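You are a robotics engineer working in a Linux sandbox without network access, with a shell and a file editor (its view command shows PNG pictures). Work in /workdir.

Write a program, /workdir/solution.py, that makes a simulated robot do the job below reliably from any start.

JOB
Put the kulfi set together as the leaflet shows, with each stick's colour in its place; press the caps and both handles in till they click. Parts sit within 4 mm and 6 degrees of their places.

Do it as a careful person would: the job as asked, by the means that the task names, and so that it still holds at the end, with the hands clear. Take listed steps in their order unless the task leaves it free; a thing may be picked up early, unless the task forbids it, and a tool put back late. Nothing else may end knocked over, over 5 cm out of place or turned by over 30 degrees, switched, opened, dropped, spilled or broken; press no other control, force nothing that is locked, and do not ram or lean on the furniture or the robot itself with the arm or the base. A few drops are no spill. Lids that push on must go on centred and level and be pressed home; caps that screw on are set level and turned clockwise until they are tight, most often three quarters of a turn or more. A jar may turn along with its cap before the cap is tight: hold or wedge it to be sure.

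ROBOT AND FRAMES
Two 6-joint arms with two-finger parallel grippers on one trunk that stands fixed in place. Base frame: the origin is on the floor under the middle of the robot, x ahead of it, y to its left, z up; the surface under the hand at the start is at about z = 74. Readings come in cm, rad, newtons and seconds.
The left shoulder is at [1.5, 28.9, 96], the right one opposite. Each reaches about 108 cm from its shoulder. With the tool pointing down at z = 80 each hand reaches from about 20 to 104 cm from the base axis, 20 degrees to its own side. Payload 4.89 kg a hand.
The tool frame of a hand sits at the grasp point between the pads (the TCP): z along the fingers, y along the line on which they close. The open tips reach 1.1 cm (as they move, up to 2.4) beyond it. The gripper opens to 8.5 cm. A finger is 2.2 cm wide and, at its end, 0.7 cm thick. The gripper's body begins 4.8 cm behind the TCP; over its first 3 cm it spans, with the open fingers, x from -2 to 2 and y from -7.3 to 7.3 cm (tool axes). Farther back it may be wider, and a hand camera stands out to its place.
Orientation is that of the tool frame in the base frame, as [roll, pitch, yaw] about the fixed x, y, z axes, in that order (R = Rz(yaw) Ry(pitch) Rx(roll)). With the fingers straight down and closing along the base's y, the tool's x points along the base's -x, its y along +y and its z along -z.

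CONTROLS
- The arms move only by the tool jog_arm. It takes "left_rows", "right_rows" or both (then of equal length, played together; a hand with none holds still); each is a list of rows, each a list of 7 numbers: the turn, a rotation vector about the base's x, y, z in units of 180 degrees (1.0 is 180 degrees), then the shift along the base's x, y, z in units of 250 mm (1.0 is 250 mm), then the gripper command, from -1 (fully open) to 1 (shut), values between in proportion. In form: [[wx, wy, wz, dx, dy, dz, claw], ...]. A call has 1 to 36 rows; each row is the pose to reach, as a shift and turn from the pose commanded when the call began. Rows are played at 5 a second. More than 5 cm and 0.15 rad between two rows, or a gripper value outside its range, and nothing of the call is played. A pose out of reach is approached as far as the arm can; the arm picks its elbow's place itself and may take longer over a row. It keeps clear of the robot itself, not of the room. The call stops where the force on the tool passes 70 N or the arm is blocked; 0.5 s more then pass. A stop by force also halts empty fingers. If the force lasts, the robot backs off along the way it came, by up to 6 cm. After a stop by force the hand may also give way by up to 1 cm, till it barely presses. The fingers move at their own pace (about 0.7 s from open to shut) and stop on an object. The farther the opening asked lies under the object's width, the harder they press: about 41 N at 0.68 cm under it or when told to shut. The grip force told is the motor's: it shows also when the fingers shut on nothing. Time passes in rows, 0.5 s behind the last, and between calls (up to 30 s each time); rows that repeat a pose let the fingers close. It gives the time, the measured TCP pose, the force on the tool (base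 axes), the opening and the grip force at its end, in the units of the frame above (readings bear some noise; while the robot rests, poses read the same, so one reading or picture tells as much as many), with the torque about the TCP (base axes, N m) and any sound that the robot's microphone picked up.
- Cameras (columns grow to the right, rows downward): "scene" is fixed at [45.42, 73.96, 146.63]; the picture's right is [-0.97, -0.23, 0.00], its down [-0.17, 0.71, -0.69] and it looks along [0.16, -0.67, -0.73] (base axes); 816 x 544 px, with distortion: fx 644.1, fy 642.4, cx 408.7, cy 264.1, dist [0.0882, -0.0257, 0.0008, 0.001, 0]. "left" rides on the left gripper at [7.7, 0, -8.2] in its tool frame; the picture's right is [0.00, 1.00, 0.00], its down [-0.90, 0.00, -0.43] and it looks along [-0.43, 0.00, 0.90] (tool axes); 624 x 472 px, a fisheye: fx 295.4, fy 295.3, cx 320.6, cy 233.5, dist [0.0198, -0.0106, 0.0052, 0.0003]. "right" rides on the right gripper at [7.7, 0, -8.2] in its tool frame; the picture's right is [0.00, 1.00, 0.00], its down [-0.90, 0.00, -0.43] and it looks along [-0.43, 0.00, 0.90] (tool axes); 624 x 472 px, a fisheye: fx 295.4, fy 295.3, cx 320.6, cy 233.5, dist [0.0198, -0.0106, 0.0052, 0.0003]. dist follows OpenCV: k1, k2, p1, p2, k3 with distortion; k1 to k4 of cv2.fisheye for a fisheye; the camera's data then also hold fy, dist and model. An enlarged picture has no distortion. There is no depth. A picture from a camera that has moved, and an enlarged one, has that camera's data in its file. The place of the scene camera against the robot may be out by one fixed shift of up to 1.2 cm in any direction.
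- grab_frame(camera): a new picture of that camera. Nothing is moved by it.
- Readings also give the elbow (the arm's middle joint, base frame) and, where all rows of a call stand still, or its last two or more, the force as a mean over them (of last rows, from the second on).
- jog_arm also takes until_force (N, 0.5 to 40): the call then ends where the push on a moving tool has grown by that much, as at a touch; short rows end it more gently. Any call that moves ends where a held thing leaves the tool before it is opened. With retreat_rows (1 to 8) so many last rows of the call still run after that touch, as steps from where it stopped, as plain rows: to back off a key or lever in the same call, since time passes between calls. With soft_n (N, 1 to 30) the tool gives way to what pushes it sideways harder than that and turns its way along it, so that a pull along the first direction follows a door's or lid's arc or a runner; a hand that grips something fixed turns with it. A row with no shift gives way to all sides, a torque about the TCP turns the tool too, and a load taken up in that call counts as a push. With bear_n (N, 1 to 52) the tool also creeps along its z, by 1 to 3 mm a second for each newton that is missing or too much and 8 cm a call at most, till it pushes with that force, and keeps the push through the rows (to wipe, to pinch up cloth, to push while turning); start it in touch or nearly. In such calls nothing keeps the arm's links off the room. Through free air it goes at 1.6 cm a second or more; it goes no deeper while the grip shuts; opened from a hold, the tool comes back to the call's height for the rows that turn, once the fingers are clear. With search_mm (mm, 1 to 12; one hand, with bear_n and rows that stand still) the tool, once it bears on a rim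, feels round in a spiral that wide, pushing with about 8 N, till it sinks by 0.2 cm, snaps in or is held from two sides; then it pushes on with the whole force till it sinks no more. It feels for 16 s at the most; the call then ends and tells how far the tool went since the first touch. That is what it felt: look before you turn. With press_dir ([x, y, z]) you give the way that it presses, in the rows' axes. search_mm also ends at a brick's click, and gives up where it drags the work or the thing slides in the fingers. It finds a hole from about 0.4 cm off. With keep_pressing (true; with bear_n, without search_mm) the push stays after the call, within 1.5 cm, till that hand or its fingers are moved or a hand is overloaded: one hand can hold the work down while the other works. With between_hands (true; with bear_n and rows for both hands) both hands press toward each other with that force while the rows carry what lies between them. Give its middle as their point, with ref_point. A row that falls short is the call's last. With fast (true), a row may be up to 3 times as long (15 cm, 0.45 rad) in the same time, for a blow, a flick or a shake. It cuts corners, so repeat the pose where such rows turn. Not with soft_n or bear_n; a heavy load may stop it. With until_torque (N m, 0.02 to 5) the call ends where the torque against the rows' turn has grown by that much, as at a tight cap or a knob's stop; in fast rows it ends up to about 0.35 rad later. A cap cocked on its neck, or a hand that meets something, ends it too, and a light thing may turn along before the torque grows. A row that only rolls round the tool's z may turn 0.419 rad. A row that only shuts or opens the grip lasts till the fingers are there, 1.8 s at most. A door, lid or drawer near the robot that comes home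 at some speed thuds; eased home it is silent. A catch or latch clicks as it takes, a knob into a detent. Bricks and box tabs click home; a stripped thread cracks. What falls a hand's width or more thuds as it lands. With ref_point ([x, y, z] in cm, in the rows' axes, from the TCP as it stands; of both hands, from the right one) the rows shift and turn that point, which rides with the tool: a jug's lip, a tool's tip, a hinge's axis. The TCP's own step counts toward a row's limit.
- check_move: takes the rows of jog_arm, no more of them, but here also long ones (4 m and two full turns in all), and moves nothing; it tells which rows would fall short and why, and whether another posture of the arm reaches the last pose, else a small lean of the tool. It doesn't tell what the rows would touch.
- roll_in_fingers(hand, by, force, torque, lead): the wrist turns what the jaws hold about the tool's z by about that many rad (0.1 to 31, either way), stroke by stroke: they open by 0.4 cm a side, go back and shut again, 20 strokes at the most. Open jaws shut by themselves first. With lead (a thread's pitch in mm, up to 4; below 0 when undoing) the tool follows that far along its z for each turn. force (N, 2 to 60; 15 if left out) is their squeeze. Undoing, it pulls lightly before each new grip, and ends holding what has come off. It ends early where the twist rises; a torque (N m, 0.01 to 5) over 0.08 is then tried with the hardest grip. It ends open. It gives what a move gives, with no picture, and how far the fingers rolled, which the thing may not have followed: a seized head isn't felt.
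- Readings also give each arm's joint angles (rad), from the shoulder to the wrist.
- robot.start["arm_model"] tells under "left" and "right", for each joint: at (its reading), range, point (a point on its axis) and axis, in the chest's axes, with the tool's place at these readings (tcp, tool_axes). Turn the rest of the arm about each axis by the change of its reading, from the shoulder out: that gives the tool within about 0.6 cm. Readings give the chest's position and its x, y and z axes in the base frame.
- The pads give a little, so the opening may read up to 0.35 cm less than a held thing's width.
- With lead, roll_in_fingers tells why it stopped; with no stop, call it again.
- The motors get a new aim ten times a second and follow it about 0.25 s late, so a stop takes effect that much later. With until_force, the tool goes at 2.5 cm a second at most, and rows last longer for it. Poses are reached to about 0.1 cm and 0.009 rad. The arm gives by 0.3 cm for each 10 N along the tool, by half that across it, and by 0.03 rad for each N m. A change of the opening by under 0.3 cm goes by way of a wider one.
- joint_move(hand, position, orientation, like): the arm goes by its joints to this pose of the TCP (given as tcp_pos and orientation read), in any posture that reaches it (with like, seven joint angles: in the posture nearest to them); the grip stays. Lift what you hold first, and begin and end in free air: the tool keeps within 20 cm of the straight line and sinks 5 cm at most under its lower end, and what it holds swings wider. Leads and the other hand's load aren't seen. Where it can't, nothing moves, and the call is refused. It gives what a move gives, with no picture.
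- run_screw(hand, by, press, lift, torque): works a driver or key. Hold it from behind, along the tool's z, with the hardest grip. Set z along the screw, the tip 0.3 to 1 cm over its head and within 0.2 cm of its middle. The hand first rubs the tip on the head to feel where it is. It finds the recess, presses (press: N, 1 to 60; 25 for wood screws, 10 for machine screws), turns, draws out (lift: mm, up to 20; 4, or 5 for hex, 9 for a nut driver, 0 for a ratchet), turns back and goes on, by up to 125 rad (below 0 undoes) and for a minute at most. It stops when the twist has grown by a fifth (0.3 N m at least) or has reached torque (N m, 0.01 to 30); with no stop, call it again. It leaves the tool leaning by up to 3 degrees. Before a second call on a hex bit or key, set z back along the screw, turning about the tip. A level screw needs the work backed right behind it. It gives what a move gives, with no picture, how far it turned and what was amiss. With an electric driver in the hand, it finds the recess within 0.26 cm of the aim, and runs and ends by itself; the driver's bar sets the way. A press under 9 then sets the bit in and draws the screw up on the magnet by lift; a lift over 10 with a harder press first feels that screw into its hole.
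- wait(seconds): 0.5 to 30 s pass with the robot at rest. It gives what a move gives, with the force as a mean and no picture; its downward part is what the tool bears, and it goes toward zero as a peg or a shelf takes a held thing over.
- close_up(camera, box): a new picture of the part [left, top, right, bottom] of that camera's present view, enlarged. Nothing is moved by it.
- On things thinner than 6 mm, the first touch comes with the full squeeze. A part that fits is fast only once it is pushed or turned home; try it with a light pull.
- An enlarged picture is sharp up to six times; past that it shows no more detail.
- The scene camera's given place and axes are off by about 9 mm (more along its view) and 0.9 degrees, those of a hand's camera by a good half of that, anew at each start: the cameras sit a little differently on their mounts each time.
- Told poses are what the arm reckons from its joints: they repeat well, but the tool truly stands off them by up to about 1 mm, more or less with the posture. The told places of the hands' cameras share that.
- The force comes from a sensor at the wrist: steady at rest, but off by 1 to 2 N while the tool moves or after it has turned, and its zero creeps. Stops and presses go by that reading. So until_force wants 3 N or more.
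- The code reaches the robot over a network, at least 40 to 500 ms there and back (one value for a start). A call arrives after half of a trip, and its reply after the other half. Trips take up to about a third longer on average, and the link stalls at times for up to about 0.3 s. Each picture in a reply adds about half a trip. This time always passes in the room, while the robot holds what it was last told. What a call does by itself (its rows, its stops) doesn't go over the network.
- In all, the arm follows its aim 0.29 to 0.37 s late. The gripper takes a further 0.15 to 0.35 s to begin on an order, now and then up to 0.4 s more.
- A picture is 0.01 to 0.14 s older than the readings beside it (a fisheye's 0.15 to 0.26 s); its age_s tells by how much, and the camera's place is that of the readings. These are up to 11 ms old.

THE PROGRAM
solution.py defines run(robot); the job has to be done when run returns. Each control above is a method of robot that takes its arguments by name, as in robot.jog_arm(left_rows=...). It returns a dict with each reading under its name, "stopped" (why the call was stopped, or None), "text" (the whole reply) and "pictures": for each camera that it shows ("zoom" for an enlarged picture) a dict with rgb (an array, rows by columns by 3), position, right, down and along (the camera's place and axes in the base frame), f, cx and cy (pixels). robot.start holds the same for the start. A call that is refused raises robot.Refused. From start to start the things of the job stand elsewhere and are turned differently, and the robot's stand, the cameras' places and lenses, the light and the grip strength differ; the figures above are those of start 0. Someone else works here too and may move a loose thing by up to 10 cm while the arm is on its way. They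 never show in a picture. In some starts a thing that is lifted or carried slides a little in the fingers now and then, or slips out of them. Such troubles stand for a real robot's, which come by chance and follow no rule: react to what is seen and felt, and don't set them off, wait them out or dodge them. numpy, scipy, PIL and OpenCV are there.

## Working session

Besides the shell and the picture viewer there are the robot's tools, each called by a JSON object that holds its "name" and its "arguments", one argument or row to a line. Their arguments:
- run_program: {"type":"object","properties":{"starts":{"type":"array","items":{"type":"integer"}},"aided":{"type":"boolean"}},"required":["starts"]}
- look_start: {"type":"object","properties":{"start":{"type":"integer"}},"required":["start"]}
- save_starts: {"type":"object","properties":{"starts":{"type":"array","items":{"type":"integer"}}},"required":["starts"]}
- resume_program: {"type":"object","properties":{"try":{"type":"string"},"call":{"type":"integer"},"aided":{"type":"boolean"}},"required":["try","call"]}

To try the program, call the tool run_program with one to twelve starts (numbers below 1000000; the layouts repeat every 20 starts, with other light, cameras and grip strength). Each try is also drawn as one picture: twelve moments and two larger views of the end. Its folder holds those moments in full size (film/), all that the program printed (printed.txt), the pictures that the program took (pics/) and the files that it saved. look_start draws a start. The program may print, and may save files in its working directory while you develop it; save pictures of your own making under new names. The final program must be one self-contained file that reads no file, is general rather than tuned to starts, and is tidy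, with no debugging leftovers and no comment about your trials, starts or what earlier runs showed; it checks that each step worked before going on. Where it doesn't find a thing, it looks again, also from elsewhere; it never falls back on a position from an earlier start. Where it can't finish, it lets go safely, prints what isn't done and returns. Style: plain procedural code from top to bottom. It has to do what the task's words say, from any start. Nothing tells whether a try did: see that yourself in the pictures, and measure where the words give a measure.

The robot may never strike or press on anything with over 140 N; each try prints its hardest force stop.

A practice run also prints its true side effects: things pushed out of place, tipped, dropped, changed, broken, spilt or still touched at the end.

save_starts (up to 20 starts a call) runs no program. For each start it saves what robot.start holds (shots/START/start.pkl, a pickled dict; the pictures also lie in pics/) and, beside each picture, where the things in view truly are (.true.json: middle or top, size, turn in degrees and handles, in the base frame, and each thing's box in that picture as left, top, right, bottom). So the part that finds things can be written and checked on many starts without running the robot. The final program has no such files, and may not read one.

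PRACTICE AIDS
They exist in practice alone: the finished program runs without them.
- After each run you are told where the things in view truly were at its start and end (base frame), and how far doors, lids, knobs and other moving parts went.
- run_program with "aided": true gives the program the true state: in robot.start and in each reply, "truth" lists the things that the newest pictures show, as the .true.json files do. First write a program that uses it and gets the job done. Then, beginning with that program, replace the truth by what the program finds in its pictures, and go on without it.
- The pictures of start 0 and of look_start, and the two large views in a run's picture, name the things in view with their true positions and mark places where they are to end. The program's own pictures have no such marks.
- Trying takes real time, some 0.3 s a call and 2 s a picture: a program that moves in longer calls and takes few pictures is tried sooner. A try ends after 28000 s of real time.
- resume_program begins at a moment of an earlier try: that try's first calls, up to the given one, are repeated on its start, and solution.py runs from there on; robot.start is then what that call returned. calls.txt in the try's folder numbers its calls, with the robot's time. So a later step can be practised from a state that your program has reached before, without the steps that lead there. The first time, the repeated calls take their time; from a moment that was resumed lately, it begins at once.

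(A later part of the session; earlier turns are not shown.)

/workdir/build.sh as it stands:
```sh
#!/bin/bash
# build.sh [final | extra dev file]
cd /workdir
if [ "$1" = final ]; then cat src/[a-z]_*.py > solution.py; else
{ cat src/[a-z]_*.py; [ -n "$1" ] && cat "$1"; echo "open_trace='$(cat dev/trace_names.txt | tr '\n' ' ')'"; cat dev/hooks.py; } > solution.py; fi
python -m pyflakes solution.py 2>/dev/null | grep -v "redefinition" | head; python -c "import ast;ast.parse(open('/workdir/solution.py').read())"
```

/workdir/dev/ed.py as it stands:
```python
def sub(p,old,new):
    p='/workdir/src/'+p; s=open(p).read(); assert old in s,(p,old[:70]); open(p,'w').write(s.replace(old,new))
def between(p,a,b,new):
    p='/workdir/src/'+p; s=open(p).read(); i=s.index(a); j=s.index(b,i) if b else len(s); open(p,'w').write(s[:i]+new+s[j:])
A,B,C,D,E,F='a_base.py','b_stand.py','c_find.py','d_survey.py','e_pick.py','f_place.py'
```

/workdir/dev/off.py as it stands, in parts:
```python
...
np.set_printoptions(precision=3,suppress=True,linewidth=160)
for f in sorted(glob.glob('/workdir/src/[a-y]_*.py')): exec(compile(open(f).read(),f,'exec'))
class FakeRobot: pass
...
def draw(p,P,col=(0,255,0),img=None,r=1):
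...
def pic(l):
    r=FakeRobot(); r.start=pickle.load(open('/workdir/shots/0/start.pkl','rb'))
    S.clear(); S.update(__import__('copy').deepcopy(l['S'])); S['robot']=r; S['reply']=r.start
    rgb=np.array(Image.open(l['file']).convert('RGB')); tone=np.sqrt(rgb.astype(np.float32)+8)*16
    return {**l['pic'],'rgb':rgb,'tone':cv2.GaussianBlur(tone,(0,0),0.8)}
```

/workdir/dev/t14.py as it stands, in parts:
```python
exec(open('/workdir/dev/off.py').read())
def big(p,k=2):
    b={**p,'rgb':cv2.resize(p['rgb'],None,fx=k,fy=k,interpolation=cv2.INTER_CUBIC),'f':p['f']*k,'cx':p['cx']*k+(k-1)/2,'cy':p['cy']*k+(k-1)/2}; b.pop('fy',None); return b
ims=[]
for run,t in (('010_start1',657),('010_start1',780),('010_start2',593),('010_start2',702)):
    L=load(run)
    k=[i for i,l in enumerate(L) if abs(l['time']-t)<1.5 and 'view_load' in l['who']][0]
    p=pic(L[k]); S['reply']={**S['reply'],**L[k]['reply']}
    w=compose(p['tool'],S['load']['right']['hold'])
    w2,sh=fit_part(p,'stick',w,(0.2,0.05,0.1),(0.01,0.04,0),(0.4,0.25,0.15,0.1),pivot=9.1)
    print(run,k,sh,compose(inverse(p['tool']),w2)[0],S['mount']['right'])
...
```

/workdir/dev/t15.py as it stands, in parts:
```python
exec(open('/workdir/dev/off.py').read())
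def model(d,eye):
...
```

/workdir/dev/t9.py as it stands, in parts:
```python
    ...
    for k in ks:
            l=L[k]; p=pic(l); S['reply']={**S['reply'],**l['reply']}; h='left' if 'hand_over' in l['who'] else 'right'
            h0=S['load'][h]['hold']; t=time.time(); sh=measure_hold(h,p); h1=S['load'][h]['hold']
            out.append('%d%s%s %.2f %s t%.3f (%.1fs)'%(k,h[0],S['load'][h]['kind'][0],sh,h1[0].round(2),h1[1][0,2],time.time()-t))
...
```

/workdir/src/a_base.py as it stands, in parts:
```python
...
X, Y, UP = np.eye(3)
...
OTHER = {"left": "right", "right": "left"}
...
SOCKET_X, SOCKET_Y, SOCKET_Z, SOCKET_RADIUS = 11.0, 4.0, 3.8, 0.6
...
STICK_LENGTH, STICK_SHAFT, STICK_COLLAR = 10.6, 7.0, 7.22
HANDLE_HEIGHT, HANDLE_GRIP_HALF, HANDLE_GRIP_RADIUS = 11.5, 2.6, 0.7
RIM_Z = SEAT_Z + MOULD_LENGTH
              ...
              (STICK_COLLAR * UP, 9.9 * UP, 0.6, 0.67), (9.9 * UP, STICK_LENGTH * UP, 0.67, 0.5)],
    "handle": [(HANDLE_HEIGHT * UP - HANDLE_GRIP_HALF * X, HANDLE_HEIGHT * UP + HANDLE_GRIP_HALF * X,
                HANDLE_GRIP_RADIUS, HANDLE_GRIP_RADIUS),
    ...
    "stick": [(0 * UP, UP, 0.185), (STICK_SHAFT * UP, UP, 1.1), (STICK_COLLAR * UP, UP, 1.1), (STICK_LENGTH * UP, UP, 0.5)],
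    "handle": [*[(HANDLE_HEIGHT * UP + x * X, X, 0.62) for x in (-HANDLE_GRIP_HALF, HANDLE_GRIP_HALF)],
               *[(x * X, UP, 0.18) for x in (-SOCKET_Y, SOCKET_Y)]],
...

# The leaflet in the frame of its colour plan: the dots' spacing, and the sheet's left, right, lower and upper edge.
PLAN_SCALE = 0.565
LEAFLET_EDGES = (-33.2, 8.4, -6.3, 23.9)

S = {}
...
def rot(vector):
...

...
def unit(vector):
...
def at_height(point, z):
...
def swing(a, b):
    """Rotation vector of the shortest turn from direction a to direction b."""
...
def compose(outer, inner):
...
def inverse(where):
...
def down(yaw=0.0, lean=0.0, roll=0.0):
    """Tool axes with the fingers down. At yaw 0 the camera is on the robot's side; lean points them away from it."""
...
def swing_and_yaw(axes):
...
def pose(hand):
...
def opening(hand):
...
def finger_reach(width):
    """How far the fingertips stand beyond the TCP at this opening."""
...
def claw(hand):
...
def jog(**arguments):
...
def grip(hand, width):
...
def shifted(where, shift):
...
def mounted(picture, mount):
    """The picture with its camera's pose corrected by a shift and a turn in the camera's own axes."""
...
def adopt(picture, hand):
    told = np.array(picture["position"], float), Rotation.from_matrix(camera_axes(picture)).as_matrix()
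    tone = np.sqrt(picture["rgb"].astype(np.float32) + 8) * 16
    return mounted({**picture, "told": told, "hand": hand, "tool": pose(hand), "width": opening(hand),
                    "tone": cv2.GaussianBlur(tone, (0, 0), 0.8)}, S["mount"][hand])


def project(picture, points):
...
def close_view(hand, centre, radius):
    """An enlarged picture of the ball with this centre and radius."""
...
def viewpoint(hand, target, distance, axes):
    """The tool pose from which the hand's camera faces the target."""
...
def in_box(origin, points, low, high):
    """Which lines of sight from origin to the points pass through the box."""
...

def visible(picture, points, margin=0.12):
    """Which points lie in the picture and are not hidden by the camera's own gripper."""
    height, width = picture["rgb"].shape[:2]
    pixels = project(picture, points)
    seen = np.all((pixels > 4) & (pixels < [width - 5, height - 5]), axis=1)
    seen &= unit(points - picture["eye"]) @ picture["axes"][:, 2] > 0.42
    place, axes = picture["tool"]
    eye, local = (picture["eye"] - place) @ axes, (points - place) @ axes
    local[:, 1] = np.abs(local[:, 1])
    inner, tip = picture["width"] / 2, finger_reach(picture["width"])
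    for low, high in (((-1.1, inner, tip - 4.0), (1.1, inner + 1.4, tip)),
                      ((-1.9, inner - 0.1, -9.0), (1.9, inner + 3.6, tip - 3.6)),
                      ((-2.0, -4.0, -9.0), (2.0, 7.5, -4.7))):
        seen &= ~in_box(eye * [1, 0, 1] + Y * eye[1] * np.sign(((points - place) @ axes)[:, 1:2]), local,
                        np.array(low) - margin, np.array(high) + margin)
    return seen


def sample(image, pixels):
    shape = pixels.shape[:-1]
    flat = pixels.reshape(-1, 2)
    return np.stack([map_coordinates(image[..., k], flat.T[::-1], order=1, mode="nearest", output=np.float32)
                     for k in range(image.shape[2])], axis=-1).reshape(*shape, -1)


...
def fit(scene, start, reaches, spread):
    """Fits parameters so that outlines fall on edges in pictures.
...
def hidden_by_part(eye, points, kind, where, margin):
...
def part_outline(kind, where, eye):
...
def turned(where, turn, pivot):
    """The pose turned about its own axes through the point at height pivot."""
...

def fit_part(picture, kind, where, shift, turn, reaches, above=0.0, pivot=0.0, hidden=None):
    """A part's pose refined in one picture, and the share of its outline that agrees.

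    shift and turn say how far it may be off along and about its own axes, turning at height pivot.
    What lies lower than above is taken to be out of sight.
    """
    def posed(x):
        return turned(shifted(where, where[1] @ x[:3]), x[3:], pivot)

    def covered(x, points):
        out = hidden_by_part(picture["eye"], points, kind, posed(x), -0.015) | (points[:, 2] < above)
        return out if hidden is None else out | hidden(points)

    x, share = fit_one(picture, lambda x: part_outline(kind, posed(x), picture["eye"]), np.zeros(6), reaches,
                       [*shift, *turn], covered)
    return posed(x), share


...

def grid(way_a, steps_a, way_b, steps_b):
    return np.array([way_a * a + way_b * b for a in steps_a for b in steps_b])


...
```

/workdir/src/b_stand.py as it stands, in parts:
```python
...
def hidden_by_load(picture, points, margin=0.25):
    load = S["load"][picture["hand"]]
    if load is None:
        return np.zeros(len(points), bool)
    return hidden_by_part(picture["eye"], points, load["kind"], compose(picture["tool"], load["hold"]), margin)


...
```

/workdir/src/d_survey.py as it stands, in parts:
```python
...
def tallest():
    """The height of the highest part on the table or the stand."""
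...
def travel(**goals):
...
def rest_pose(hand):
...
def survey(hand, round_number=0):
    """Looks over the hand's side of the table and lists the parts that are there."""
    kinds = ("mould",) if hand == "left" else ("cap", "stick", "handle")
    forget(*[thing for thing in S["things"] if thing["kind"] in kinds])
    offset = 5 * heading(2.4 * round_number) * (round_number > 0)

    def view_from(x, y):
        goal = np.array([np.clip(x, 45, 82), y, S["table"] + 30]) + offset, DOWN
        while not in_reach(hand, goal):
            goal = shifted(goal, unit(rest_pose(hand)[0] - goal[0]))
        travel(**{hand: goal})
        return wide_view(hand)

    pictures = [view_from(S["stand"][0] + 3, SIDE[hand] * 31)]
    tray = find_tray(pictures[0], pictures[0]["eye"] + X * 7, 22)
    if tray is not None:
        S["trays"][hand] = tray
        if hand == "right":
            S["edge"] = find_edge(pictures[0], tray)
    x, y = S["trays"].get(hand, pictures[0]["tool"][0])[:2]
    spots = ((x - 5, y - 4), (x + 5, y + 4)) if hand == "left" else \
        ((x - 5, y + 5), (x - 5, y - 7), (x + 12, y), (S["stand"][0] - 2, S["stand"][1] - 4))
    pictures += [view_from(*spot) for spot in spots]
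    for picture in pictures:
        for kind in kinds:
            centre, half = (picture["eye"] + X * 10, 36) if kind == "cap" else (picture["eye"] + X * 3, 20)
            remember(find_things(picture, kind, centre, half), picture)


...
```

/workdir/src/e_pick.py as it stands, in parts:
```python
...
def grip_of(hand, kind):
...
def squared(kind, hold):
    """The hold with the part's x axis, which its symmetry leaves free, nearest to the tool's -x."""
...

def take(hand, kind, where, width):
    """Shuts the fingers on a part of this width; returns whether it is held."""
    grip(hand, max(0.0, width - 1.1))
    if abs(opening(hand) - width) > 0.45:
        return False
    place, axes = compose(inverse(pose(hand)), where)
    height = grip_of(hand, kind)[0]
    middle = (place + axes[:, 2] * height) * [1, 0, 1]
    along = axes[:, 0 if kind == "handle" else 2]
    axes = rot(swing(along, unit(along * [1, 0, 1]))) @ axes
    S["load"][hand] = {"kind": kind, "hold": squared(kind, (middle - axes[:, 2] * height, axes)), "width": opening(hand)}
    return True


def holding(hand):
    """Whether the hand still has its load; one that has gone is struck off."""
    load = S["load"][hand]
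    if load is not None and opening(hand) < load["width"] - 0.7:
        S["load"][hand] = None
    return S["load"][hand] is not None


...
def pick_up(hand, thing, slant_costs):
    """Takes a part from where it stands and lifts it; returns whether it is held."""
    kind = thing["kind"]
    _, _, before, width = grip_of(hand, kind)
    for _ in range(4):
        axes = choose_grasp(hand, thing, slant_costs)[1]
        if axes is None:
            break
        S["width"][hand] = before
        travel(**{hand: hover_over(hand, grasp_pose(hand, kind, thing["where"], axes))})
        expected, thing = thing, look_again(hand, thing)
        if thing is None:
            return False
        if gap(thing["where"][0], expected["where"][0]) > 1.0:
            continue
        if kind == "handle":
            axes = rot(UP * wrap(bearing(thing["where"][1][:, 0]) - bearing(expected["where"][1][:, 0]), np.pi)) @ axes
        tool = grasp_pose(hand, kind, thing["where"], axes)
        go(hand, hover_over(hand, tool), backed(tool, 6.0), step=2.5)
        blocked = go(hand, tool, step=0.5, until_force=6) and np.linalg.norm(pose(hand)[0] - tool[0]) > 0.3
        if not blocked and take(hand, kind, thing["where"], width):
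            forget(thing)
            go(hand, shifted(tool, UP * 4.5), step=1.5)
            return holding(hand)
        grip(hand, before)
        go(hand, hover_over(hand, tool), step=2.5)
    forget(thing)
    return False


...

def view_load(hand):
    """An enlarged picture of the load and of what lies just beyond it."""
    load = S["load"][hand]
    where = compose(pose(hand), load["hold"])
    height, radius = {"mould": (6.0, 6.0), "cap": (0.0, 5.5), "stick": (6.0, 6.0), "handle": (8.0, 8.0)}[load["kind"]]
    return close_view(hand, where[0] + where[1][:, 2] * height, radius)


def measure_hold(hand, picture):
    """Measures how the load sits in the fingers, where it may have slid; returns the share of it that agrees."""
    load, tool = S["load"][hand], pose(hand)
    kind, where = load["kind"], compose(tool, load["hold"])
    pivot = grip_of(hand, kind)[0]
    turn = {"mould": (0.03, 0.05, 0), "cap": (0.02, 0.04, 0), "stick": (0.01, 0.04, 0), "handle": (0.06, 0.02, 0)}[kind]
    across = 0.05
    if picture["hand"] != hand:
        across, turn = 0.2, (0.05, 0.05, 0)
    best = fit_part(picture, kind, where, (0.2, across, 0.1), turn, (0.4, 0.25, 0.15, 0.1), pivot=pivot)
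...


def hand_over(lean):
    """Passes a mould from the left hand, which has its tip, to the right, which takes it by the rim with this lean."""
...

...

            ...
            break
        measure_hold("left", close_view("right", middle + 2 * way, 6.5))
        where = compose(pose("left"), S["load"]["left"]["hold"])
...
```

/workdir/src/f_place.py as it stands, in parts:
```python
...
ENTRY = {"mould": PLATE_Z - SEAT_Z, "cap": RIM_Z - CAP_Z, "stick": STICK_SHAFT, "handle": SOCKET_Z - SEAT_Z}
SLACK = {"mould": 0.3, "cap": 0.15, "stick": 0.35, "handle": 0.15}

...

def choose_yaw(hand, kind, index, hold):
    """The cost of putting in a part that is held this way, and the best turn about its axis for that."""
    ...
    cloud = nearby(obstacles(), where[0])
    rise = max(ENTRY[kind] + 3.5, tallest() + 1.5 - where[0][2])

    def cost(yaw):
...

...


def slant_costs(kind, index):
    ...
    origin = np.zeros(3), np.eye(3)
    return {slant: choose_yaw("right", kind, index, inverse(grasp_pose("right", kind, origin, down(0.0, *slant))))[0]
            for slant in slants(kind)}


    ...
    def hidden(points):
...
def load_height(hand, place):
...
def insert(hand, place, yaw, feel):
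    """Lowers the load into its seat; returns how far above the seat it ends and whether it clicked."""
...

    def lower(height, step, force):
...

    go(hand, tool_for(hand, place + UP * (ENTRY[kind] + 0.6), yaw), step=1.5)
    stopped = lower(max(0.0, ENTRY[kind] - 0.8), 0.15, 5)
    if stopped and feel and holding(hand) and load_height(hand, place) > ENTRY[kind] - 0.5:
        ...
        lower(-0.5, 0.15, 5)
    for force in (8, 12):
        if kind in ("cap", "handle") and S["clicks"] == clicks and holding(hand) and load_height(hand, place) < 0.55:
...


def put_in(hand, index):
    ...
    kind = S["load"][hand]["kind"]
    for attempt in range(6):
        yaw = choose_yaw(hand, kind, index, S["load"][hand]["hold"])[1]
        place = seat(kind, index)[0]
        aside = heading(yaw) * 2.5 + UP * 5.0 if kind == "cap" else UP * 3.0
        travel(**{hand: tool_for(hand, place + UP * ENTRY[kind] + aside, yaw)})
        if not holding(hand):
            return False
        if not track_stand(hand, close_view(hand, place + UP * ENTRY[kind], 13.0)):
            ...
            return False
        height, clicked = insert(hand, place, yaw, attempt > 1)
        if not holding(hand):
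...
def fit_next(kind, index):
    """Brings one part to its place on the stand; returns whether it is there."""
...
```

```bash
cd /workdir && cat > /tmp/e.py <<'E'
exec(open('/workdir/dev/ed.py').read())
between(A,'    "handle": [(HANDLE_HEIGHT * UP - HANDLE','}\nRINGS','''    "handle": [(HANDLE_HEIGHT * UP - 2.4 * X, HANDLE_HEIGHT * UP + 2.4 * X, HANDLE_GRIP_RADIUS, HANDLE_GRIP_RADIUS),
               *[(side * x0 * X + z0 * UP, side * x1 * X + z1 * UP, radius0, radius1) for side in (-1, 1)
                 for x0, z0, x1, z1, radius0, radius1 in (
                     (2.4, HANDLE_HEIGHT, 2.6, HANDLE_HEIGHT, HANDLE_GRIP_RADIUS, 0.5),
                     (2.6, HANDLE_HEIGHT, 3.3, 11.4, WIRE_RADIUS, WIRE_RADIUS),
                     (3.3, 11.4, 3.85, 10.9, WIRE_RADIUS, WIRE_RADIUS),
                     (3.85, 10.9, SOCKET_Y, 10.3, WIRE_RADIUS, WIRE_RADIUS),
                     (SOCKET_Y, 10.3, SOCKET_Y, 0.08, WIRE_RADIUS, WIRE_RADIUS))]],
''')
between(A,'    "handle": [*[(HANDLE_HEIGHT * UP + x * X, X, 0.62)','}\n\n# The leaflet','''    "handle": [ring for side in (-X, X) for ring in (
        (HANDLE_HEIGHT * UP + 2.4 * side, X, HANDLE_GRIP_RADIUS), (HANDLE_HEIGHT * UP + 2.6 * side, X, 0.5),
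        (SOCKET_Y * side, UP, 0.17))],
''')
sub(A,'HANDLE_HEIGHT, HANDLE_GRIP_HALF, HANDLE_GRIP_RADIUS = 11.5, 2.6, 0.7','HANDLE_HEIGHT, HANDLE_GRIP_RADIUS, WIRE_RADIUS = 11.5, 0.7, 0.245')
sub(A,'''    return mounted({**picture, "told": told, "hand": hand, "tool": pose(hand), "width": opening(hand),
                    "tone": cv2.GaussianBlur(tone, (0, 0), 0.8)}, S["mount"][hand])
''','''    return mounted({**picture, "told": told, "hand": hand, "tone": cv2.GaussianBlur(tone, (0, 0), 0.8),
                    "tools": {side: pose(side) for side in OTHER}, "widths": {side: opening(side) for side in OTHER}},
                   S["mount"][hand])


def riding_with(hand, picture):
    """The picture with all its poses given in the frame of this hand's tool."""
    base = inverse(picture["tools"][hand])
    eye, axes = compose(base, (picture["eye"], picture["axes"]))
    return {**picture, "eye": eye, "axes": axes, "tools": {side: compose(base, picture["tools"][side]) for side in OTHER}}
''')
between(A,'def visible(','def sample(','''def visible(picture, points, margin=0.12):
    """Which points lie in the picture and are not hidden by a gripper."""
    height, width = picture["rgb"].shape[:2]
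    pixels = project(picture, points)
    seen = np.all((pixels > 4) & (pixels < [width - 5, height - 5]), axis=1)
    seen &= unit(points - picture["eye"]) @ picture["axes"][:, 2] > 0.42
    for hand, (place, axes) in picture["tools"].items():
        if np.linalg.norm(place - picture["eye"]) > 38:
            continue
        eye, local = (picture["eye"] - place) @ axes, (points - place) @ axes
        inner, tip = picture["widths"][hand] / 2, finger_reach(picture["widths"][hand])
        for low, high in (((-1.1, inner, tip - 4.0), (1.1, inner + 1.4, tip)),
                          ((-1.9, inner - 0.1, -9.0), (1.9, inner + 3.6, tip - 3.6)),
                          ((-2.0, 0.0, -9.0), (2.0, 7.5, -4.7))):
            for mirror in ([1, 1, 1], [1, -1, 1]):
                seen &= ~in_box(eye * mirror, local * mirror, np.array(low) - margin, np.array(high) + margin)
    return seen


''')
between(A,'def fit_part(','def grid(','''def in_sight(picture, points, kind, where, above):
    """Which points on a part are to be seen; what lies lower than above is taken to be hidden."""
    return visible(picture, points) & (points[:, 2] > above) & ~hidden_by_part(picture["eye"], points, kind, where, -0.015)


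def fit_part(pictures, kind, where, shift, turn, reaches, above=-np.inf, pivot=0.0):
    """A part's pose refined in the pictures, and the share of its outline that agrees.

    shift and turn say how far it may be off along and about its own axes, turning at height pivot.
    """
    def posed(x):
        return turned(shifted(where, where[1] @ x[:3]), x[3:], pivot)

    def scene(x, masks=False):
        views = [(picture, part_outline(kind, posed(x), picture["eye"])) for picture in pictures]
        return [in_sight(picture, outline[:, :3], kind, posed(x), above) for picture, outline in views] if masks else views

    x, shares = fit(scene, np.zeros(6), reaches, [*shift, *turn])
    return posed(x), float(np.mean(shares))


def search_part(pictures, kind, poses, shifts, most, above=-np.inf):
    """Tries a part's outline in each pose with each shift; returns the best few results that differ."""
    scores = np.zeros((len(poses), len(shifts)))
    for picture in pictures:
        small = cv2.GaussianBlur(picture["tone"], (0, 0), 1.2)[::2, ::2]
        slope = cv2.Sobel(small, cv2.CV_32F, 1, 0) / 8 + 1j * cv2.Sobel(small, cv2.CV_32F, 0, 1) / 8
        field = (slope ** 2).sum(axis=2) / ((np.abs(slope) ** 2).sum(axis=2) + 12)
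        for row, where in zip(scores, poses):
            outline = part_outline(kind, where, picture["eye"])
            outline = outline[in_sight(picture, outline[:, :3], kind, where, above)]
            if len(outline) > 10:
                along = unit(project(picture, outline[:, :3] + 0.01 * outline[:, 3:]) - project(picture, outline[:, :3]))
                pixels = project(picture, (outline[:, :3] + shifts[:, None]).reshape(-1, 3))
                u, v = np.clip(np.round(pixels / 2).astype(int), 0, np.array(field.shape[::-1]) - 1).T
                row -= (field[v, u].reshape(len(shifts), -1) * (along @ [1, -1j]) ** 2).real.mean(axis=1)
    best = []
    for k in np.argsort(-scores, axis=None)[:300]:
        where = shifted(poses[k // len(shifts)], shifts[k % len(shifts)])
        if len(best) < most and all(np.linalg.norm(where[0] - old[0]) + 6 * np.linalg.norm(where[1] - old[1]) > 0.6
                                    for old in best):
            best.append(where)
    return best


''')
sub(B,'compose(picture["tool"], load["hold"])','compose(picture["tools"][picture["hand"]], load["hold"])')
sub(D,'pictures[0]["tool"][0]','pose(hand)[0]')
import re
for f in (C,F):
    p='/workdir/src/'+f; s=open(p).read(); open(p,'w').write(s.replace('fit_part(picture,','fit_part([picture],'))
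between(E,'def measure_hold(','def hand_over(','''def measure_hold(hand, pictures):
    """Measures how the load sits in the fingers, where it may have slid; returns the share of it that agrees."""
    load, own = S["load"][hand], pictures[0]["hand"] == hand
    kind, hold, pivot = load["kind"], load["hold"], grip_of(hand, load["kind"])[0]
    pictures = [riding_with(hand, picture) for picture in pictures]
    across, step, rolls, turns = 0.05, 0.09, (0.0,), np.arange(-0.3, 0.301, 0.03)
    turn = {"mould": (0.03, 0.05, 0), "cap": (0.02, 0.04, 0), "stick": (0.01, 0.04, 0), "handle": (0.002, 0.002, 0)}[kind]
    if not own:
        across, turn = 0.2, (0.05, 0.05, 0)
    if kind == "handle" and own:
        turns = (0.0,)
    elif kind == "handle":
        step, rolls, turns = 0.15, np.arange(-0.3, 0.301, 0.025), np.arange(-0.15, 0.151, 0.05)
    best = fit_part(pictures, kind, hold, (0.2, across, 0.1), turn, (0.4, 0.25, 0.15, 0.1), pivot=pivot)
    if best[1] < 0.85:
        poses = [turned(hold, hold[1][1] * angle + X * roll, pivot) for angle in turns for roll in rolls]
        shifts = grid(X, np.arange(-1.5, 1.51, step), UP, np.arange(-3, 3.01, step))
        bar = best[1] + 0.06
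        for start in search_part(pictures, kind, poses, shifts, 5):
            other = fit_part(pictures, kind, start, (0.4, across, 0.4), turn, (0.2, 0.15, 0.1, 0.06, 0.06), pivot=pivot)
            if other[1] > bar:
                best, bar = other, other[1]
    if best[1] > 0.4:
        load["hold"] = squared(kind, best[0] if own or kind != "handle" else centred(hand, kind, best[0]))
    return best[1]


def show_load():
    """Holds the right hand's load before the left camera, turned two ways, and measures how it is held."""
    place, pictures = np.array([58.0, -6.0, S["table"] + 36]), []
    for yaw in sorted((-0.8, 0.8), key=lambda yaw: abs(yaw - swing_and_yaw(pose("right")[1])[1])):
        middle = place + down(yaw) @ (S["load"]["right"]["hold"][0] + 6 * S["load"]["right"]["hold"][1][:, 2])
        travel(right=(place, down(yaw)), left=viewpoint("left", middle, 28, down(-np.pi / 2, 0.8)))
        pictures.append(close_view("left", middle, 10.0))
    travel(left=rest_pose("left"))
    return measure_hold("right", pictures)


''')
sub(E,'measure_hold("left", close_view("right", middle + 2 * way, 6.5))','measure_hold("left", [close_view("right", middle + 2 * way, 6.5)])')
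between(E,'def take(','def holding(','''def centred(hand, kind, hold):
    """The hold as the pads make it: the part midway between them, with its round side flat against them."""
    height = grip_of(hand, kind)[0]
    middle = (hold[0] + hold[1][:, 2] * height) * [1, 0, 1]
    along = hold[1][:, 0 if kind == "handle" else 2]
    axes = rot(swing(along, unit(along * [1, 0, 1]))) @ hold[1]
    return middle - axes[:, 2] * height, axes


def take(hand, kind, where, width):
    """Shuts the fingers on a part of this width; returns whether it is held."""
    grip(hand, max(0.0, width - 1.1))
    if abs(opening(hand) - width) > 0.45:
        return False
    hold = squared(kind, centred(hand, kind, compose(inverse(pose(hand)), where)))
    S["load"][hand] = {"kind": kind, "hold": hold, "width": opening(hand)}
    return True


''')
sub(F,'measure_hold(hand, picture)','measure_hold(hand, [picture])')
sub(F,'''    for attempt in range(6):
        yaw = choose_yaw(hand, kind, index, S["load"][hand]["hold"])[1]
''','''    for attempt in range(6):
        if kind == "handle":
            show_load()
        cost, yaw = choose_yaw(hand, kind, index, S["load"][hand]["hold"])
        if cost == np.inf:
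            return False
''')
sub(F,'insert(hand, place, yaw, attempt > 1)','insert(hand, place, yaw, attempt > 0)')
between(F,'    stopped = lower(max(0.0','    for force in (8, 12)','''    if not lower(max(0.0, ENTRY[kind] - 0.8), 0.15, 5):
        if ENTRY[kind] < 2 or not lower(0.8, 0.45, 7):
            lower(-0.5, 0.15, 5)
    elif feel and holding(hand) and load_height(hand, place) > ENTRY[kind] - 0.5:
        jog(**{hand + "_rows": [[0.0] * 6 + [claw(hand)]] * 3}, bear_n=8, search_mm=4, press_dir=[0, 0, -1])
        place = at_height(compose(pose(hand), S["load"][hand]["hold"])[0], place[2])
''')
sub(F,'''def choose_yaw(hand, kind, index, hold):''','''def choose_yaw(hand, kind, index, hold, spare=0.0):''')
sub(F,'''tallest() + 1.5 - where[0][2])
''','''tallest() + 1.5 - where[0][2]) + spare
''')
sub(F,'''down(0.0, *slant))))[0]''','''down(0.0, *slant))), 3.0)[0]''')
sub(F,'"mould": 0.3,','"mould": 0.45,')
E
python3 /tmp/e.py; python3 - <<'E'
import re
p='/workdir/dev/off.py'; s=open(p).read()
s=s.replace("    return {**l['pic'],'rgb':rgb,","""    S['reply']={**S['reply'],**l['reply']}
    return {'tools':{h:pose(h) for h in OTHER},'widths':{h:opening(h) for h in OTHER},**l['pic'],'rgb':rgb,""")
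s+='''
def big(p,k=2):
    b={**p,'rgb':cv2.resize(p['rgb'],None,fx=k,fy=k,interpolation=cv2.INTER_CUBIC),'f':p['f']*k,'cx':p['cx']*k+(k-1)/2,'cy':p['cy']*k+(k-1)/2}
    if 'fy' in b: b['fy']*=k
    return b
def over(p,kind,w,k=1,gam=0.7):
    o=part_outline(kind,w,p['eye']); o=o[in_sight(p,o[:,:3],kind,w,-np.inf)]; b=big(p,k)
    return draw(b,o,img=np.clip((b['rgb']/255.)**gam*255,0,255).astype(np.uint8))
'''
open(p,'w').write(s)
E
cat > dev/t16.py <<'E'
exec(open('/workdir/dev/off.py').read())
# replay measure_hold on own views, from the corrected take pose
for run in sys.argv[1:]:
    L=load(run); out={}; prev=None
    for i,l in enumerate(L):
        ld=l['S']['load']['right']
        if 'view_load' in l['who'] and ld:
            p=pic(l); kind=ld['kind']
            if not(prev and prev[0]==kind and prev[1]==l['S']['filled']): h0=squared(kind,centred('right',kind,ld['hold']))
            prev=kind,list(l['S']['filled'])
            if kind=='handle': continue
            S['load']['right']['hold']=h0; sh=measure_hold('right',[p]); h=S['load']['right']['hold']
            out.setdefault(kind,[]).append('%.2f(%.2f,%.2f,%.2f)'%(sh,*(h[0]-h0[0])))
    for k,v in out.items(): print(run[-7:],k,' '.join(v).replace('0.','.'))
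E
for s in 0 1 2 4 7 17; do python3 dev/t16.py 010_start$s > /tmp/o$s & done; wait; cat /tmp/o{0,1,2,4,7,17}
```

```text
_start0 mould .91(.11,.19,-.11) .90(.10,.26,-.13) .93(.12,.16,-.08) .90(.10,.20,-.04) .88(.17,.27,-.00) .92(.11,.10,.01)
_start0 cap .83(-.04,-.02,.09) .75(-.00,.03,.07) .72(-.04,.04,.07) .80(.00,-.03,.07) .72(.16,-.02,.10) .79(.05,.03,.01)
_start0 stick .94(-.02,.04,.03) .94(-.08,.04,.02) .96(-.09,.01,.03) .96(-.14,.04,.02) .95(-.06,.05,.03) .95(-.10,.12,.03) .97(.04,.00,.05) .93(-.01,.02,.02) .93(-.01,-.01,.04) .96(-.03,.01,.04) .97(-.04,-.01,.01) .97(-.10,.00,.04)
_start1 mould .83(-.02,-.14,.07) .81(-.03,-.16,.06) .84(-.03,-.12,-.01) .85(-.05,-.04,-.05) .88(-.01,-.06,-.02) .91(-.02,-.02,-.05)
_start1 cap .82(.04,-.10,-.02) .84(-.03,-.08,.04) .76(-.08,-.04,-.01) .75(-.07,-.09,.00) .80(-.02,-.06,-.07) .77(-.16,-.08,-.01)
_start1 stick .94(-.05,-.12,-.03) .94(-.04,-.11,-.04) .95(.01,-.13,-.04) .95(-.02,-.14,-.03) .77(-.10,-.16,-.01) .96(-.09,-.11,.01) .69(.00,-.19,-.01) .93(-.06,-.11,-.00) .85(.09,-.18,.01) .93(.09,-.11,-.01) .95(-.05,-.11,.01) .91(-.04,-.06,.01) .87(-.11,-.10,.01) .84(-.08,-.12,.01)
_start2 mould .70(.06,.24,-.06) .70(.09,.15,-.03) .88(.19,.14,-.17) .64(.11,.22,-.04) .71(.06,.19,-.03) .89(.05,.15,-.07)
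_start2 cap .76(-.06,.11,.05) .61(-.08,.13,.03) .73(-.00,.09,.06) .72(.05,.11,.09) .78(.03,.12,.15) .86(.17,.12,.02)
_start2 stick .91(.05,.09,.04) .77(.06,.15,.02) .90(.00,.12,.06) .87(.06,.14,.03) .74(.04,.18,.01) .68(.05,.22,-.00) .80(-.00,.18,.01) .96(.05,.13,.06) .85(-.01,.14,.02) .76(-.00,.17,.02) .94(-.05,.14,.11) .81(-.00,.13,.03) .92(.11,.16,.05) .75(.10,.19,.01) .78(.08,.19,.01) .84(.09,.16,.03)
_start4 mould .96(-.19,-.05,-.11) .87(-.16,-.06,-.07) .88(-.19,-.12,-.03) .92(-.16,-.04,-.05) .78(-.15,-.22,-.03) .90(-.22,-.17,-.06)
_start4 cap .77(-.07,-.05,.05) .81(-.13,-.03,-.00) .74(-.13,-.10,.02) .78(-.04,-.02,.03) .73(-.08,-.01,.04) .88(-.07,.01,-.09)
_start4 stick .97(-.06,-.01,-.02) .94(-.06,-.03,.01) .92(.06,-.03,-.02) .97(.04,-.02,-.02) .93(-.05,-.01,.01) .89(-.10,-.00,-.02) .92(-.16,.03,-.00) .89(-.16,.02,-.01) .99(-.07,-.04,-.11) .97(-.06,-.02,-.12) .93(-.26,-.00,.00) .92(-.26,-.01,-.02)
_start7 mould .95(.13,.04,-.08) .89(.14,.03,-.06) .86(.14,-.04,-.01) .92(.24,-.02,-.03) .87(.13,.01,-.04) .91(.26,.30,-.15)
_start7 cap .75(.04,-.04,.06) .76(.06,-.03,.06) .77(-.06,.00,.03) .73(-.04,-.03,.06) .87(.19,-.03,-.00) .85(.09,-.02,-.01)
_start7 stick .95(.13,-.05,.00) .94(.06,-.02,.03) .97(.01,-.06,.04) .91(-.03,-.10,.03) .96(-.01,-.09,.02) .93(-.00,-.02,.04) .96(.12,-.02,.04) .94(.07,-.01,.03) .97(-.04,-.04,.02) .99(-.01,-.01,.02) .97(-.06,-.06,.03) .95(-.05,-.02,.05)
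start17 mould .88(-.04,-.08,-.09) .87(-.13,-.09,-.02) .86(-.06,-.08,-.09) .93(-.18,-.02,-.07) .88(-.14,.01,-.10) .89(-.09,-.06,-.04)
start17 cap .80(-.07,.04,-.02) .77(-.12,.02,.01) .72(-.29,.04,-.04) .86(.03,.06,.02) .84(.03,.03,-.04) .76(-.27,.03,-.00)
start17 stick .97(-.06,.03,-.12) .91(.01,.07,-.10) .93(-.08,-.00,-.06) .92(-.06,.03,-.05) .92(-.12,.01,-.12) .93(-.10,.07,-.13) .90(-.21,.04,-.04) .88(-.17,.04,-.02) .96(-.04,.02,-.05) .91(-.02,.01,-.05) .96(.01,.01,-.04) .90(.05,.04,-.03)
```

```bash
cd /workdir && sed -i 's/across, step, rolls, turns = 0.05, 0.09/across, step, rolls, turns = 0.15, 0.09/' src/e_pick.py && cat > dev/run_handle.py <<'E'


def assemble():
    for end in (0, 1):
        if not fit_next("handle", end):
            return f"{2 - end} of the handles"
        S["handles"].append(end)
    return None
E
echo "fit_mount find_plan find_tray survey look_again take pick_up measure_hold hand_over track_stand find_seat insert put_in check_seated fit_next" > dev/trace_names.txt; ./build.sh dev/run_handle.py
```

```text
(no output)
```

{"name": "run_program", "arguments": {
  "starts": [0,2,9,4,17]
}}

```text
start 0: the program ran to its end; ended at 205 s after 96 calls; force stops 0; side effects: none; picture: runs/012_start0/film.png
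truly, at the start (base frame, cm): kulfi stand middle [59.1, 2.9, 76.8], turned -88.0 degrees; kulfi mould middle [51.2, 42.9, 79.0], turned -87.0 degrees; kulfi stick middle [54.6, -21.1, 79.7], turned -90.0 degrees; kulfi mould middle [51.8, 33.9, 79.0], turned -87.0 degrees; kulfi stick middle [48.1, -15.4, 79.7], turned -90.0 degrees; kulfi mould middle [52.3, 24.9, 79.0], turned -87.0 degrees; kulfi stick middle [48.2, -26.5, 79.7], turned -90.0 degrees; kulfi mould middle [61.2, 43.5, 79.0], turned -87.0 degrees; kulfi stick middle [54.7, -15.4, 79.7], turned -90.0 degrees; kulfi mould middle [61.8, 34.5, 79.0], turned -87.0 degrees; kulfi stick middle [48.2, -21.0, 79.7], turned -90.0 degrees; kulfi mould middle [62.3, 25.5, 79.0], turned -87.0 degrees; kulfi stick middle [54.6, -26.6, 79.7], turned -90.0 degrees; mould cap middle [82.1, -35.1, 75.0], turned -26.0 degrees; mould cap middle [63.1, -27.0, 75.4], turned -90.0 degrees; mould cap middle [62.7, -38.6, 75.4], turned 14.0 degrees
truly, at the end (base frame, cm): kulfi stand middle [59.0, 2.9, 76.8], turned -88.0 degrees; kulfi mould middle [51.2, 42.9, 79.0], turned -87.0 degrees; kulfi stick middle [54.6, -21.1, 79.7], turned -90.0 degrees; kulfi mould middle [51.8, 33.9, 79.0], turned -87.0 degrees; kulfi stick middle [48.1, -15.4, 79.7], turned -90.0 degrees; kulfi mould middle [52.3, 24.9, 79.0], turned -87.0 degrees; kulfi stick middle [48.2, -26.5, 79.7], turned -90.0 degrees; kulfi mould middle [61.2, 43.5, 79.0], turned -87.0 degrees; kulfi stick middle [54.6, -15.4, 79.7], turned -90.0 degrees; kulfi mould middle [61.8, 34.5, 79.0], turned -87.0 degrees; kulfi stick middle [48.2, -21.0, 79.7], turned -90.0 degrees; kulfi mould middle [62.3, 25.5, 79.0], turned -87.0 degrees; kulfi stick middle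 [54.6, -26.6, 79.7], turned -90.0 degrees; mould cap middle [82.1, -35.1, 75.0], turned -26.0 degrees; mould cap middle [63.1, -27.0, 75.4], turned -90.0 degrees; mould cap middle [62.7, -38.6, 75.4], turned 14.0 degrees
The kulfi set is put together.
END sim 205 real 282 cpu 19 pics 38 [0, 0, 0, 0, 0, 0] [0, 1]

start 2: the program ran to its end; ended at 149 s after 83 calls; force stops 0; side effects: none; picture: runs/012_start2/film.png
truly, at the start (base frame, cm): kulfi stand middle [65.1, 6.4, 76.8], turned 175.0 degrees; kulfi mould middle [51.3, 46.1, 79.0], turned -96.0 degrees; kulfi stick middle [54.6, -21.1, 79.7], turned -90.0 degrees; kulfi mould middle [50.4, 37.1, 79.0], turned -96.0 degrees; kulfi stick middle [48.1, -15.4, 79.7], turned -90.0 degrees; kulfi mould middle [49.5, 28.2, 79.0], turned -96.0 degrees; kulfi stick middle [48.2, -26.5, 79.7], turned -90.0 degrees; kulfi mould middle [61.2, 45.1, 79.0], turned -96.0 degrees; kulfi stick middle [54.6, -15.4, 79.7], turned -90.0 degrees; kulfi mould middle [60.3, 36.1, 79.0], turned -96.0 degrees; kulfi stick middle [48.2, -21.0, 79.7], turned -90.0 degrees; kulfi mould middle [59.5, 27.2, 79.0], turned -96.0 degrees; kulfi stick middle [54.6, -26.6, 79.7], turned -90.0 degrees; mould cap middle [72.6, -7.0, 75.0], turned -70.0 degrees; mould cap middle [43.3, -5.4, 75.0], turned 38.0 degrees; mould cap middle [61.1, -33.9, 75.4], turned 71.0 degrees
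truly, at the end (base frame, cm): kulfi stand middle [65.0, 6.4, 76.8], turned 175.0 degrees; kulfi mould middle [51.3, 46.1, 79.0], turned -96.0 degrees; kulfi stick middle [54.6, -21.1, 79.7], turned -90.0 degrees; kulfi mould middle [50.4, 37.1, 79.0], turned -96.0 degrees; kulfi stick middle [48.1, -15.4, 79.7], turned -90.0 degrees; kulfi mould middle [49.5, 28.2, 79.0], turned -96.0 degrees; kulfi stick middle [48.2, -26.5, 79.7], turned -90.0 degrees; kulfi mould middle [61.2, 45.1, 79.0], turned -96.0 degrees; kulfi stick middle [54.6, -15.4, 79.7], turned -90.0 degrees; kulfi mould middle [60.3, 36.1, 79.0], turned -96.0 degrees; kulfi stick middle [48.2, -21.0, 79.7], turned -90.0 degrees; kulfi mould middle [59.5, 27.2, 79.0], turned -96.0 degrees; kulfi stick middle [54.6, -26.6, 79.7], turned -90.0 degrees; mould cap middle [72.6, -7.0, 75.0], turned -70.0 degrees; mould cap middle [43.3, -5.4, 75.0], turned 38.0 degrees; mould cap middle [61.1, -33.9, 75.4], turned 71.0 degrees
The kulfi set is put together.
END sim 149 real 210 cpu 18 pics 33 [0, 0, 0, 0, 0, 0] [0, 1]

start 9: the program ran to its end; ended at 247 s after 107 calls; force stops 0; side effects: none; picture: runs/012_start9/film.png
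truly, at the start (base frame, cm): kulfi stand middle [74.5, 6.7, 76.8], turned -179.0 degrees; kulfi mould middle [60.3, 45.4, 79.0], turned -89.0 degrees; kulfi stick middle [64.6, -21.1, 79.7], turned -90.0 degrees; kulfi mould middle [60.4, 36.4, 79.0], turned -89.0 degrees; kulfi stick middle [58.1, -15.4, 79.7], turned -90.0 degrees; kulfi mould middle [60.6, 27.4, 79.0], turned -89.0 degrees; kulfi stick middle [58.2, -26.5, 79.7], turned -90.0 degrees; kulfi mould middle [70.3, 45.6, 79.0], turned -89.0 degrees; kulfi stick middle [64.6, -15.4, 79.7], turned -90.0 degrees; kulfi mould middle [70.4, 36.6, 79.0], turned -89.0 degrees; kulfi stick middle [58.2, -21.0, 79.7], turned -90.0 degrees; kulfi mould middle [70.6, 27.6, 79.0], turned -89.0 degrees; kulfi stick middle [64.6, -26.6, 79.7], turned -90.0 degrees; mould cap middle [55.2, -2.8, 75.0], turned 10.0 degrees; mould cap middle [94.1, -31.2, 75.0], turned -138.0 degrees; mould cap middle [78.2, -49.8, 75.0], turned -89.0 degrees
truly, at the end (base frame, cm): kulfi stand middle [74.5, 6.7, 76.8], turned -179.0 degrees; kulfi mould middle [60.3, 45.4, 79.0], turned -89.0 degrees; kulfi stick middle [64.6, -21.1, 79.7], turned -90.0 degrees; kulfi mould middle [60.4, 36.4, 79.0], turned -89.0 degrees; kulfi stick middle [58.1, -15.4, 79.7], turned -90.0 degrees; kulfi mould middle [60.6, 27.4, 79.0], turned -89.0 degrees; kulfi stick middle [58.2, -26.5, 79.7], turned -90.0 degrees; kulfi mould middle [70.3, 45.6, 79.0], turned -89.0 degrees; kulfi stick middle [64.6, -15.4, 79.7], turned -90.0 degrees; kulfi mould middle [70.4, 36.6, 79.0], turned -89.0 degrees; kulfi stick middle [58.2, -21.0, 79.7], turned -90.0 degrees; kulfi mould middle [70.6, 27.6, 79.0], turned -89.0 degrees; kulfi stick middle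 [64.6, -26.6, 79.7], turned -90.0 degrees; mould cap middle [55.2, -2.8, 75.0], turned 10.0 degrees; mould cap middle [94.1, -31.2, 75.0], turned -138.0 degrees; mould cap middle [78.2, -49.8, 75.0], turned -89.0 degrees
The kulfi set is put together.
END sim 247 real 344 cpu 36 pics 43 [0, 0, 0, 0, 0, 0] [0, 1]

start 4: the program ran to its end; ended at 252 s after 113 calls; force stops 0; side effects: none; picture: runs/012_start4/film.png
truly, at the start (base frame, cm): kulfi stand middle [49.1, -1.0, 76.8], turned -150.0 degrees; kulfi mould middle [47.0, 37.9, 79.0], turned -86.0 degrees; kulfi stick middle [49.6, -25.9, 79.7], turned -90.0 degrees; kulfi mould middle [47.7, 28.9, 79.0], turned -86.0 degrees; kulfi stick middle [43.1, -20.6, 79.7], turned -90.0 degrees; kulfi mould middle [48.3, 20.0, 79.0], turned -86.0 degrees; kulfi stick middle [43.0, -31.5, 79.7], turned -90.0 degrees; kulfi mould middle [57.0, 38.6, 79.0], turned -86.0 degrees; kulfi stick middle [49.6, -20.6, 79.7], turned -90.0 degrees; kulfi mould middle [57.6, 29.7, 79.0], turned -86.0 degrees; kulfi stick middle [43.0, -26.0, 79.7], turned -90.0 degrees; kulfi mould middle [58.3, 20.7, 79.0], turned -86.0 degrees; kulfi stick middle [49.6, -31.4, 79.7], turned -90.0 degrees; mould cap middle [67.3, -22.6, 75.4], turned -49.0 degrees; mould cap middle [68.5, -5.7, 75.0], turned -134.0 degrees; mould cap middle [51.9, -54.5, 75.0], turned 124.0 degrees
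truly, at the end (base frame, cm): kulfi stand middle [49.0, -1.2, 76.8], turned -149.0 degrees; kulfi mould middle [47.0, 37.9, 79.0], turned -86.0 degrees; kulfi stick middle [49.6, -25.9, 79.7], turned -90.0 degrees; kulfi mould middle [47.7, 28.9, 79.0], turned -86.0 degrees; kulfi stick middle [43.1, -20.6, 79.7], turned -90.0 degrees; kulfi mould middle [48.3, 20.0, 79.0], turned -86.0 degrees; kulfi stick middle [43.0, -31.5, 79.7], turned -90.0 degrees; kulfi mould middle [57.0, 38.6, 79.0], turned -86.0 degrees; kulfi stick middle [49.6, -20.6, 79.7], turned -90.0 degrees; kulfi mould middle [57.6, 29.7, 79.0], turned -86.0 degrees; kulfi stick middle [43.0, -26.0, 79.7], turned -90.0 degrees; kulfi mould middle [58.3, 20.7, 79.0], turned -86.0 degrees; kulfi stick middle [49.6, -31.4, 79.7], turned -90.0 degrees; mould cap middle [67.3, -22.6, 75.4], turned -49.0 degrees; mould cap middle [68.5, -5.7, 75.0], turned -134.0 degrees; mould cap middle [51.9, -54.5, 75.0], turned 124.0 degrees
The kulfi set is put together.
END sim 251 real 357 cpu 42 pics 43 [0, 0, 0, 0, 0, 0] [0, 1]

start 17: the program ran to its end; ended at 159 s after 95 calls; force stops 0; side effects: none; picture: runs/012_start17/film.png
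truly, at the start (base frame, cm): kulfi stand middle [77.2, -1.1, 76.8], turned -93.0 degrees; kulfi mould middle [64.4, 37.8, 79.0], turned -90.0 degrees; kulfi stick middle [68.4, -30.5, 79.7], turned -88.0 degrees; kulfi mould middle [64.4, 28.8, 79.0], turned -90.0 degrees; kulfi stick middle [61.7, -25.0, 79.7], turned -88.0 degrees; kulfi mould middle [64.4, 19.8, 79.0], turned -90.0 degrees; kulfi stick middle [62.2, -36.2, 79.7], turned -88.0 degrees; kulfi mould middle [74.4, 37.8, 79.0], turned -90.0 degrees; kulfi stick middle [68.2, -24.8, 79.7], turned -88.0 degrees; kulfi mould middle [74.4, 28.8, 79.0], turned -90.0 degrees; kulfi stick middle [62.0, -30.6, 79.7], turned -88.0 degrees; kulfi mould middle [74.4, 19.8, 79.0], turned -90.0 degrees; kulfi stick middle [68.6, -36.0, 79.7], turned -88.0 degrees; mould cap middle [78.6, -23.4, 75.4], turned -77.0 degrees; mould cap middle [92.0, -31.4, 75.0], turned 179.0 degrees; mould cap middle [75.5, -37.5, 75.4], turned -119.0 degrees
truly, at the end (base frame, cm): kulfi stand middle [77.2, -1.1, 76.8], turned -93.0 degrees; kulfi mould middle [64.4, 37.8, 79.0], turned -90.0 degrees; kulfi stick middle [68.4, -30.5, 79.7], turned -88.0 degrees; kulfi mould middle [64.4, 28.8, 79.0], turned -90.0 degrees; kulfi stick middle [61.7, -25.0, 79.7], turned -88.0 degrees; kulfi mould middle [64.4, 19.8, 79.0], turned -90.0 degrees; kulfi stick middle [62.2, -36.2, 79.7], turned -88.0 degrees; kulfi mould middle [74.4, 37.8, 79.0], turned -90.0 degrees; kulfi stick middle [68.2, -24.8, 79.7], turned -88.0 degrees; kulfi mould middle [74.4, 28.8, 79.0], turned -90.0 degrees; kulfi stick middle [62.0, -30.6, 79.7], turned -88.0 degrees; kulfi mould middle [74.4, 19.8, 79.0], turned -90.0 degrees; kulfi stick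 middle [68.6, -36.0, 79.7], turned -88.0 degrees; mould cap middle [78.6, -23.4, 75.4], turned -77.0 degrees; mould cap middle [92.0, -31.4, 75.0], turned 179.0 degrees; mould cap middle [75.5, -37.5, 75.4], turned -119.0 degrees
The kulfi set is put together.
END sim 159 real 231 cpu 11 pics 38 [0, 0, 0, 0, 0, 0] [0, 1]
```

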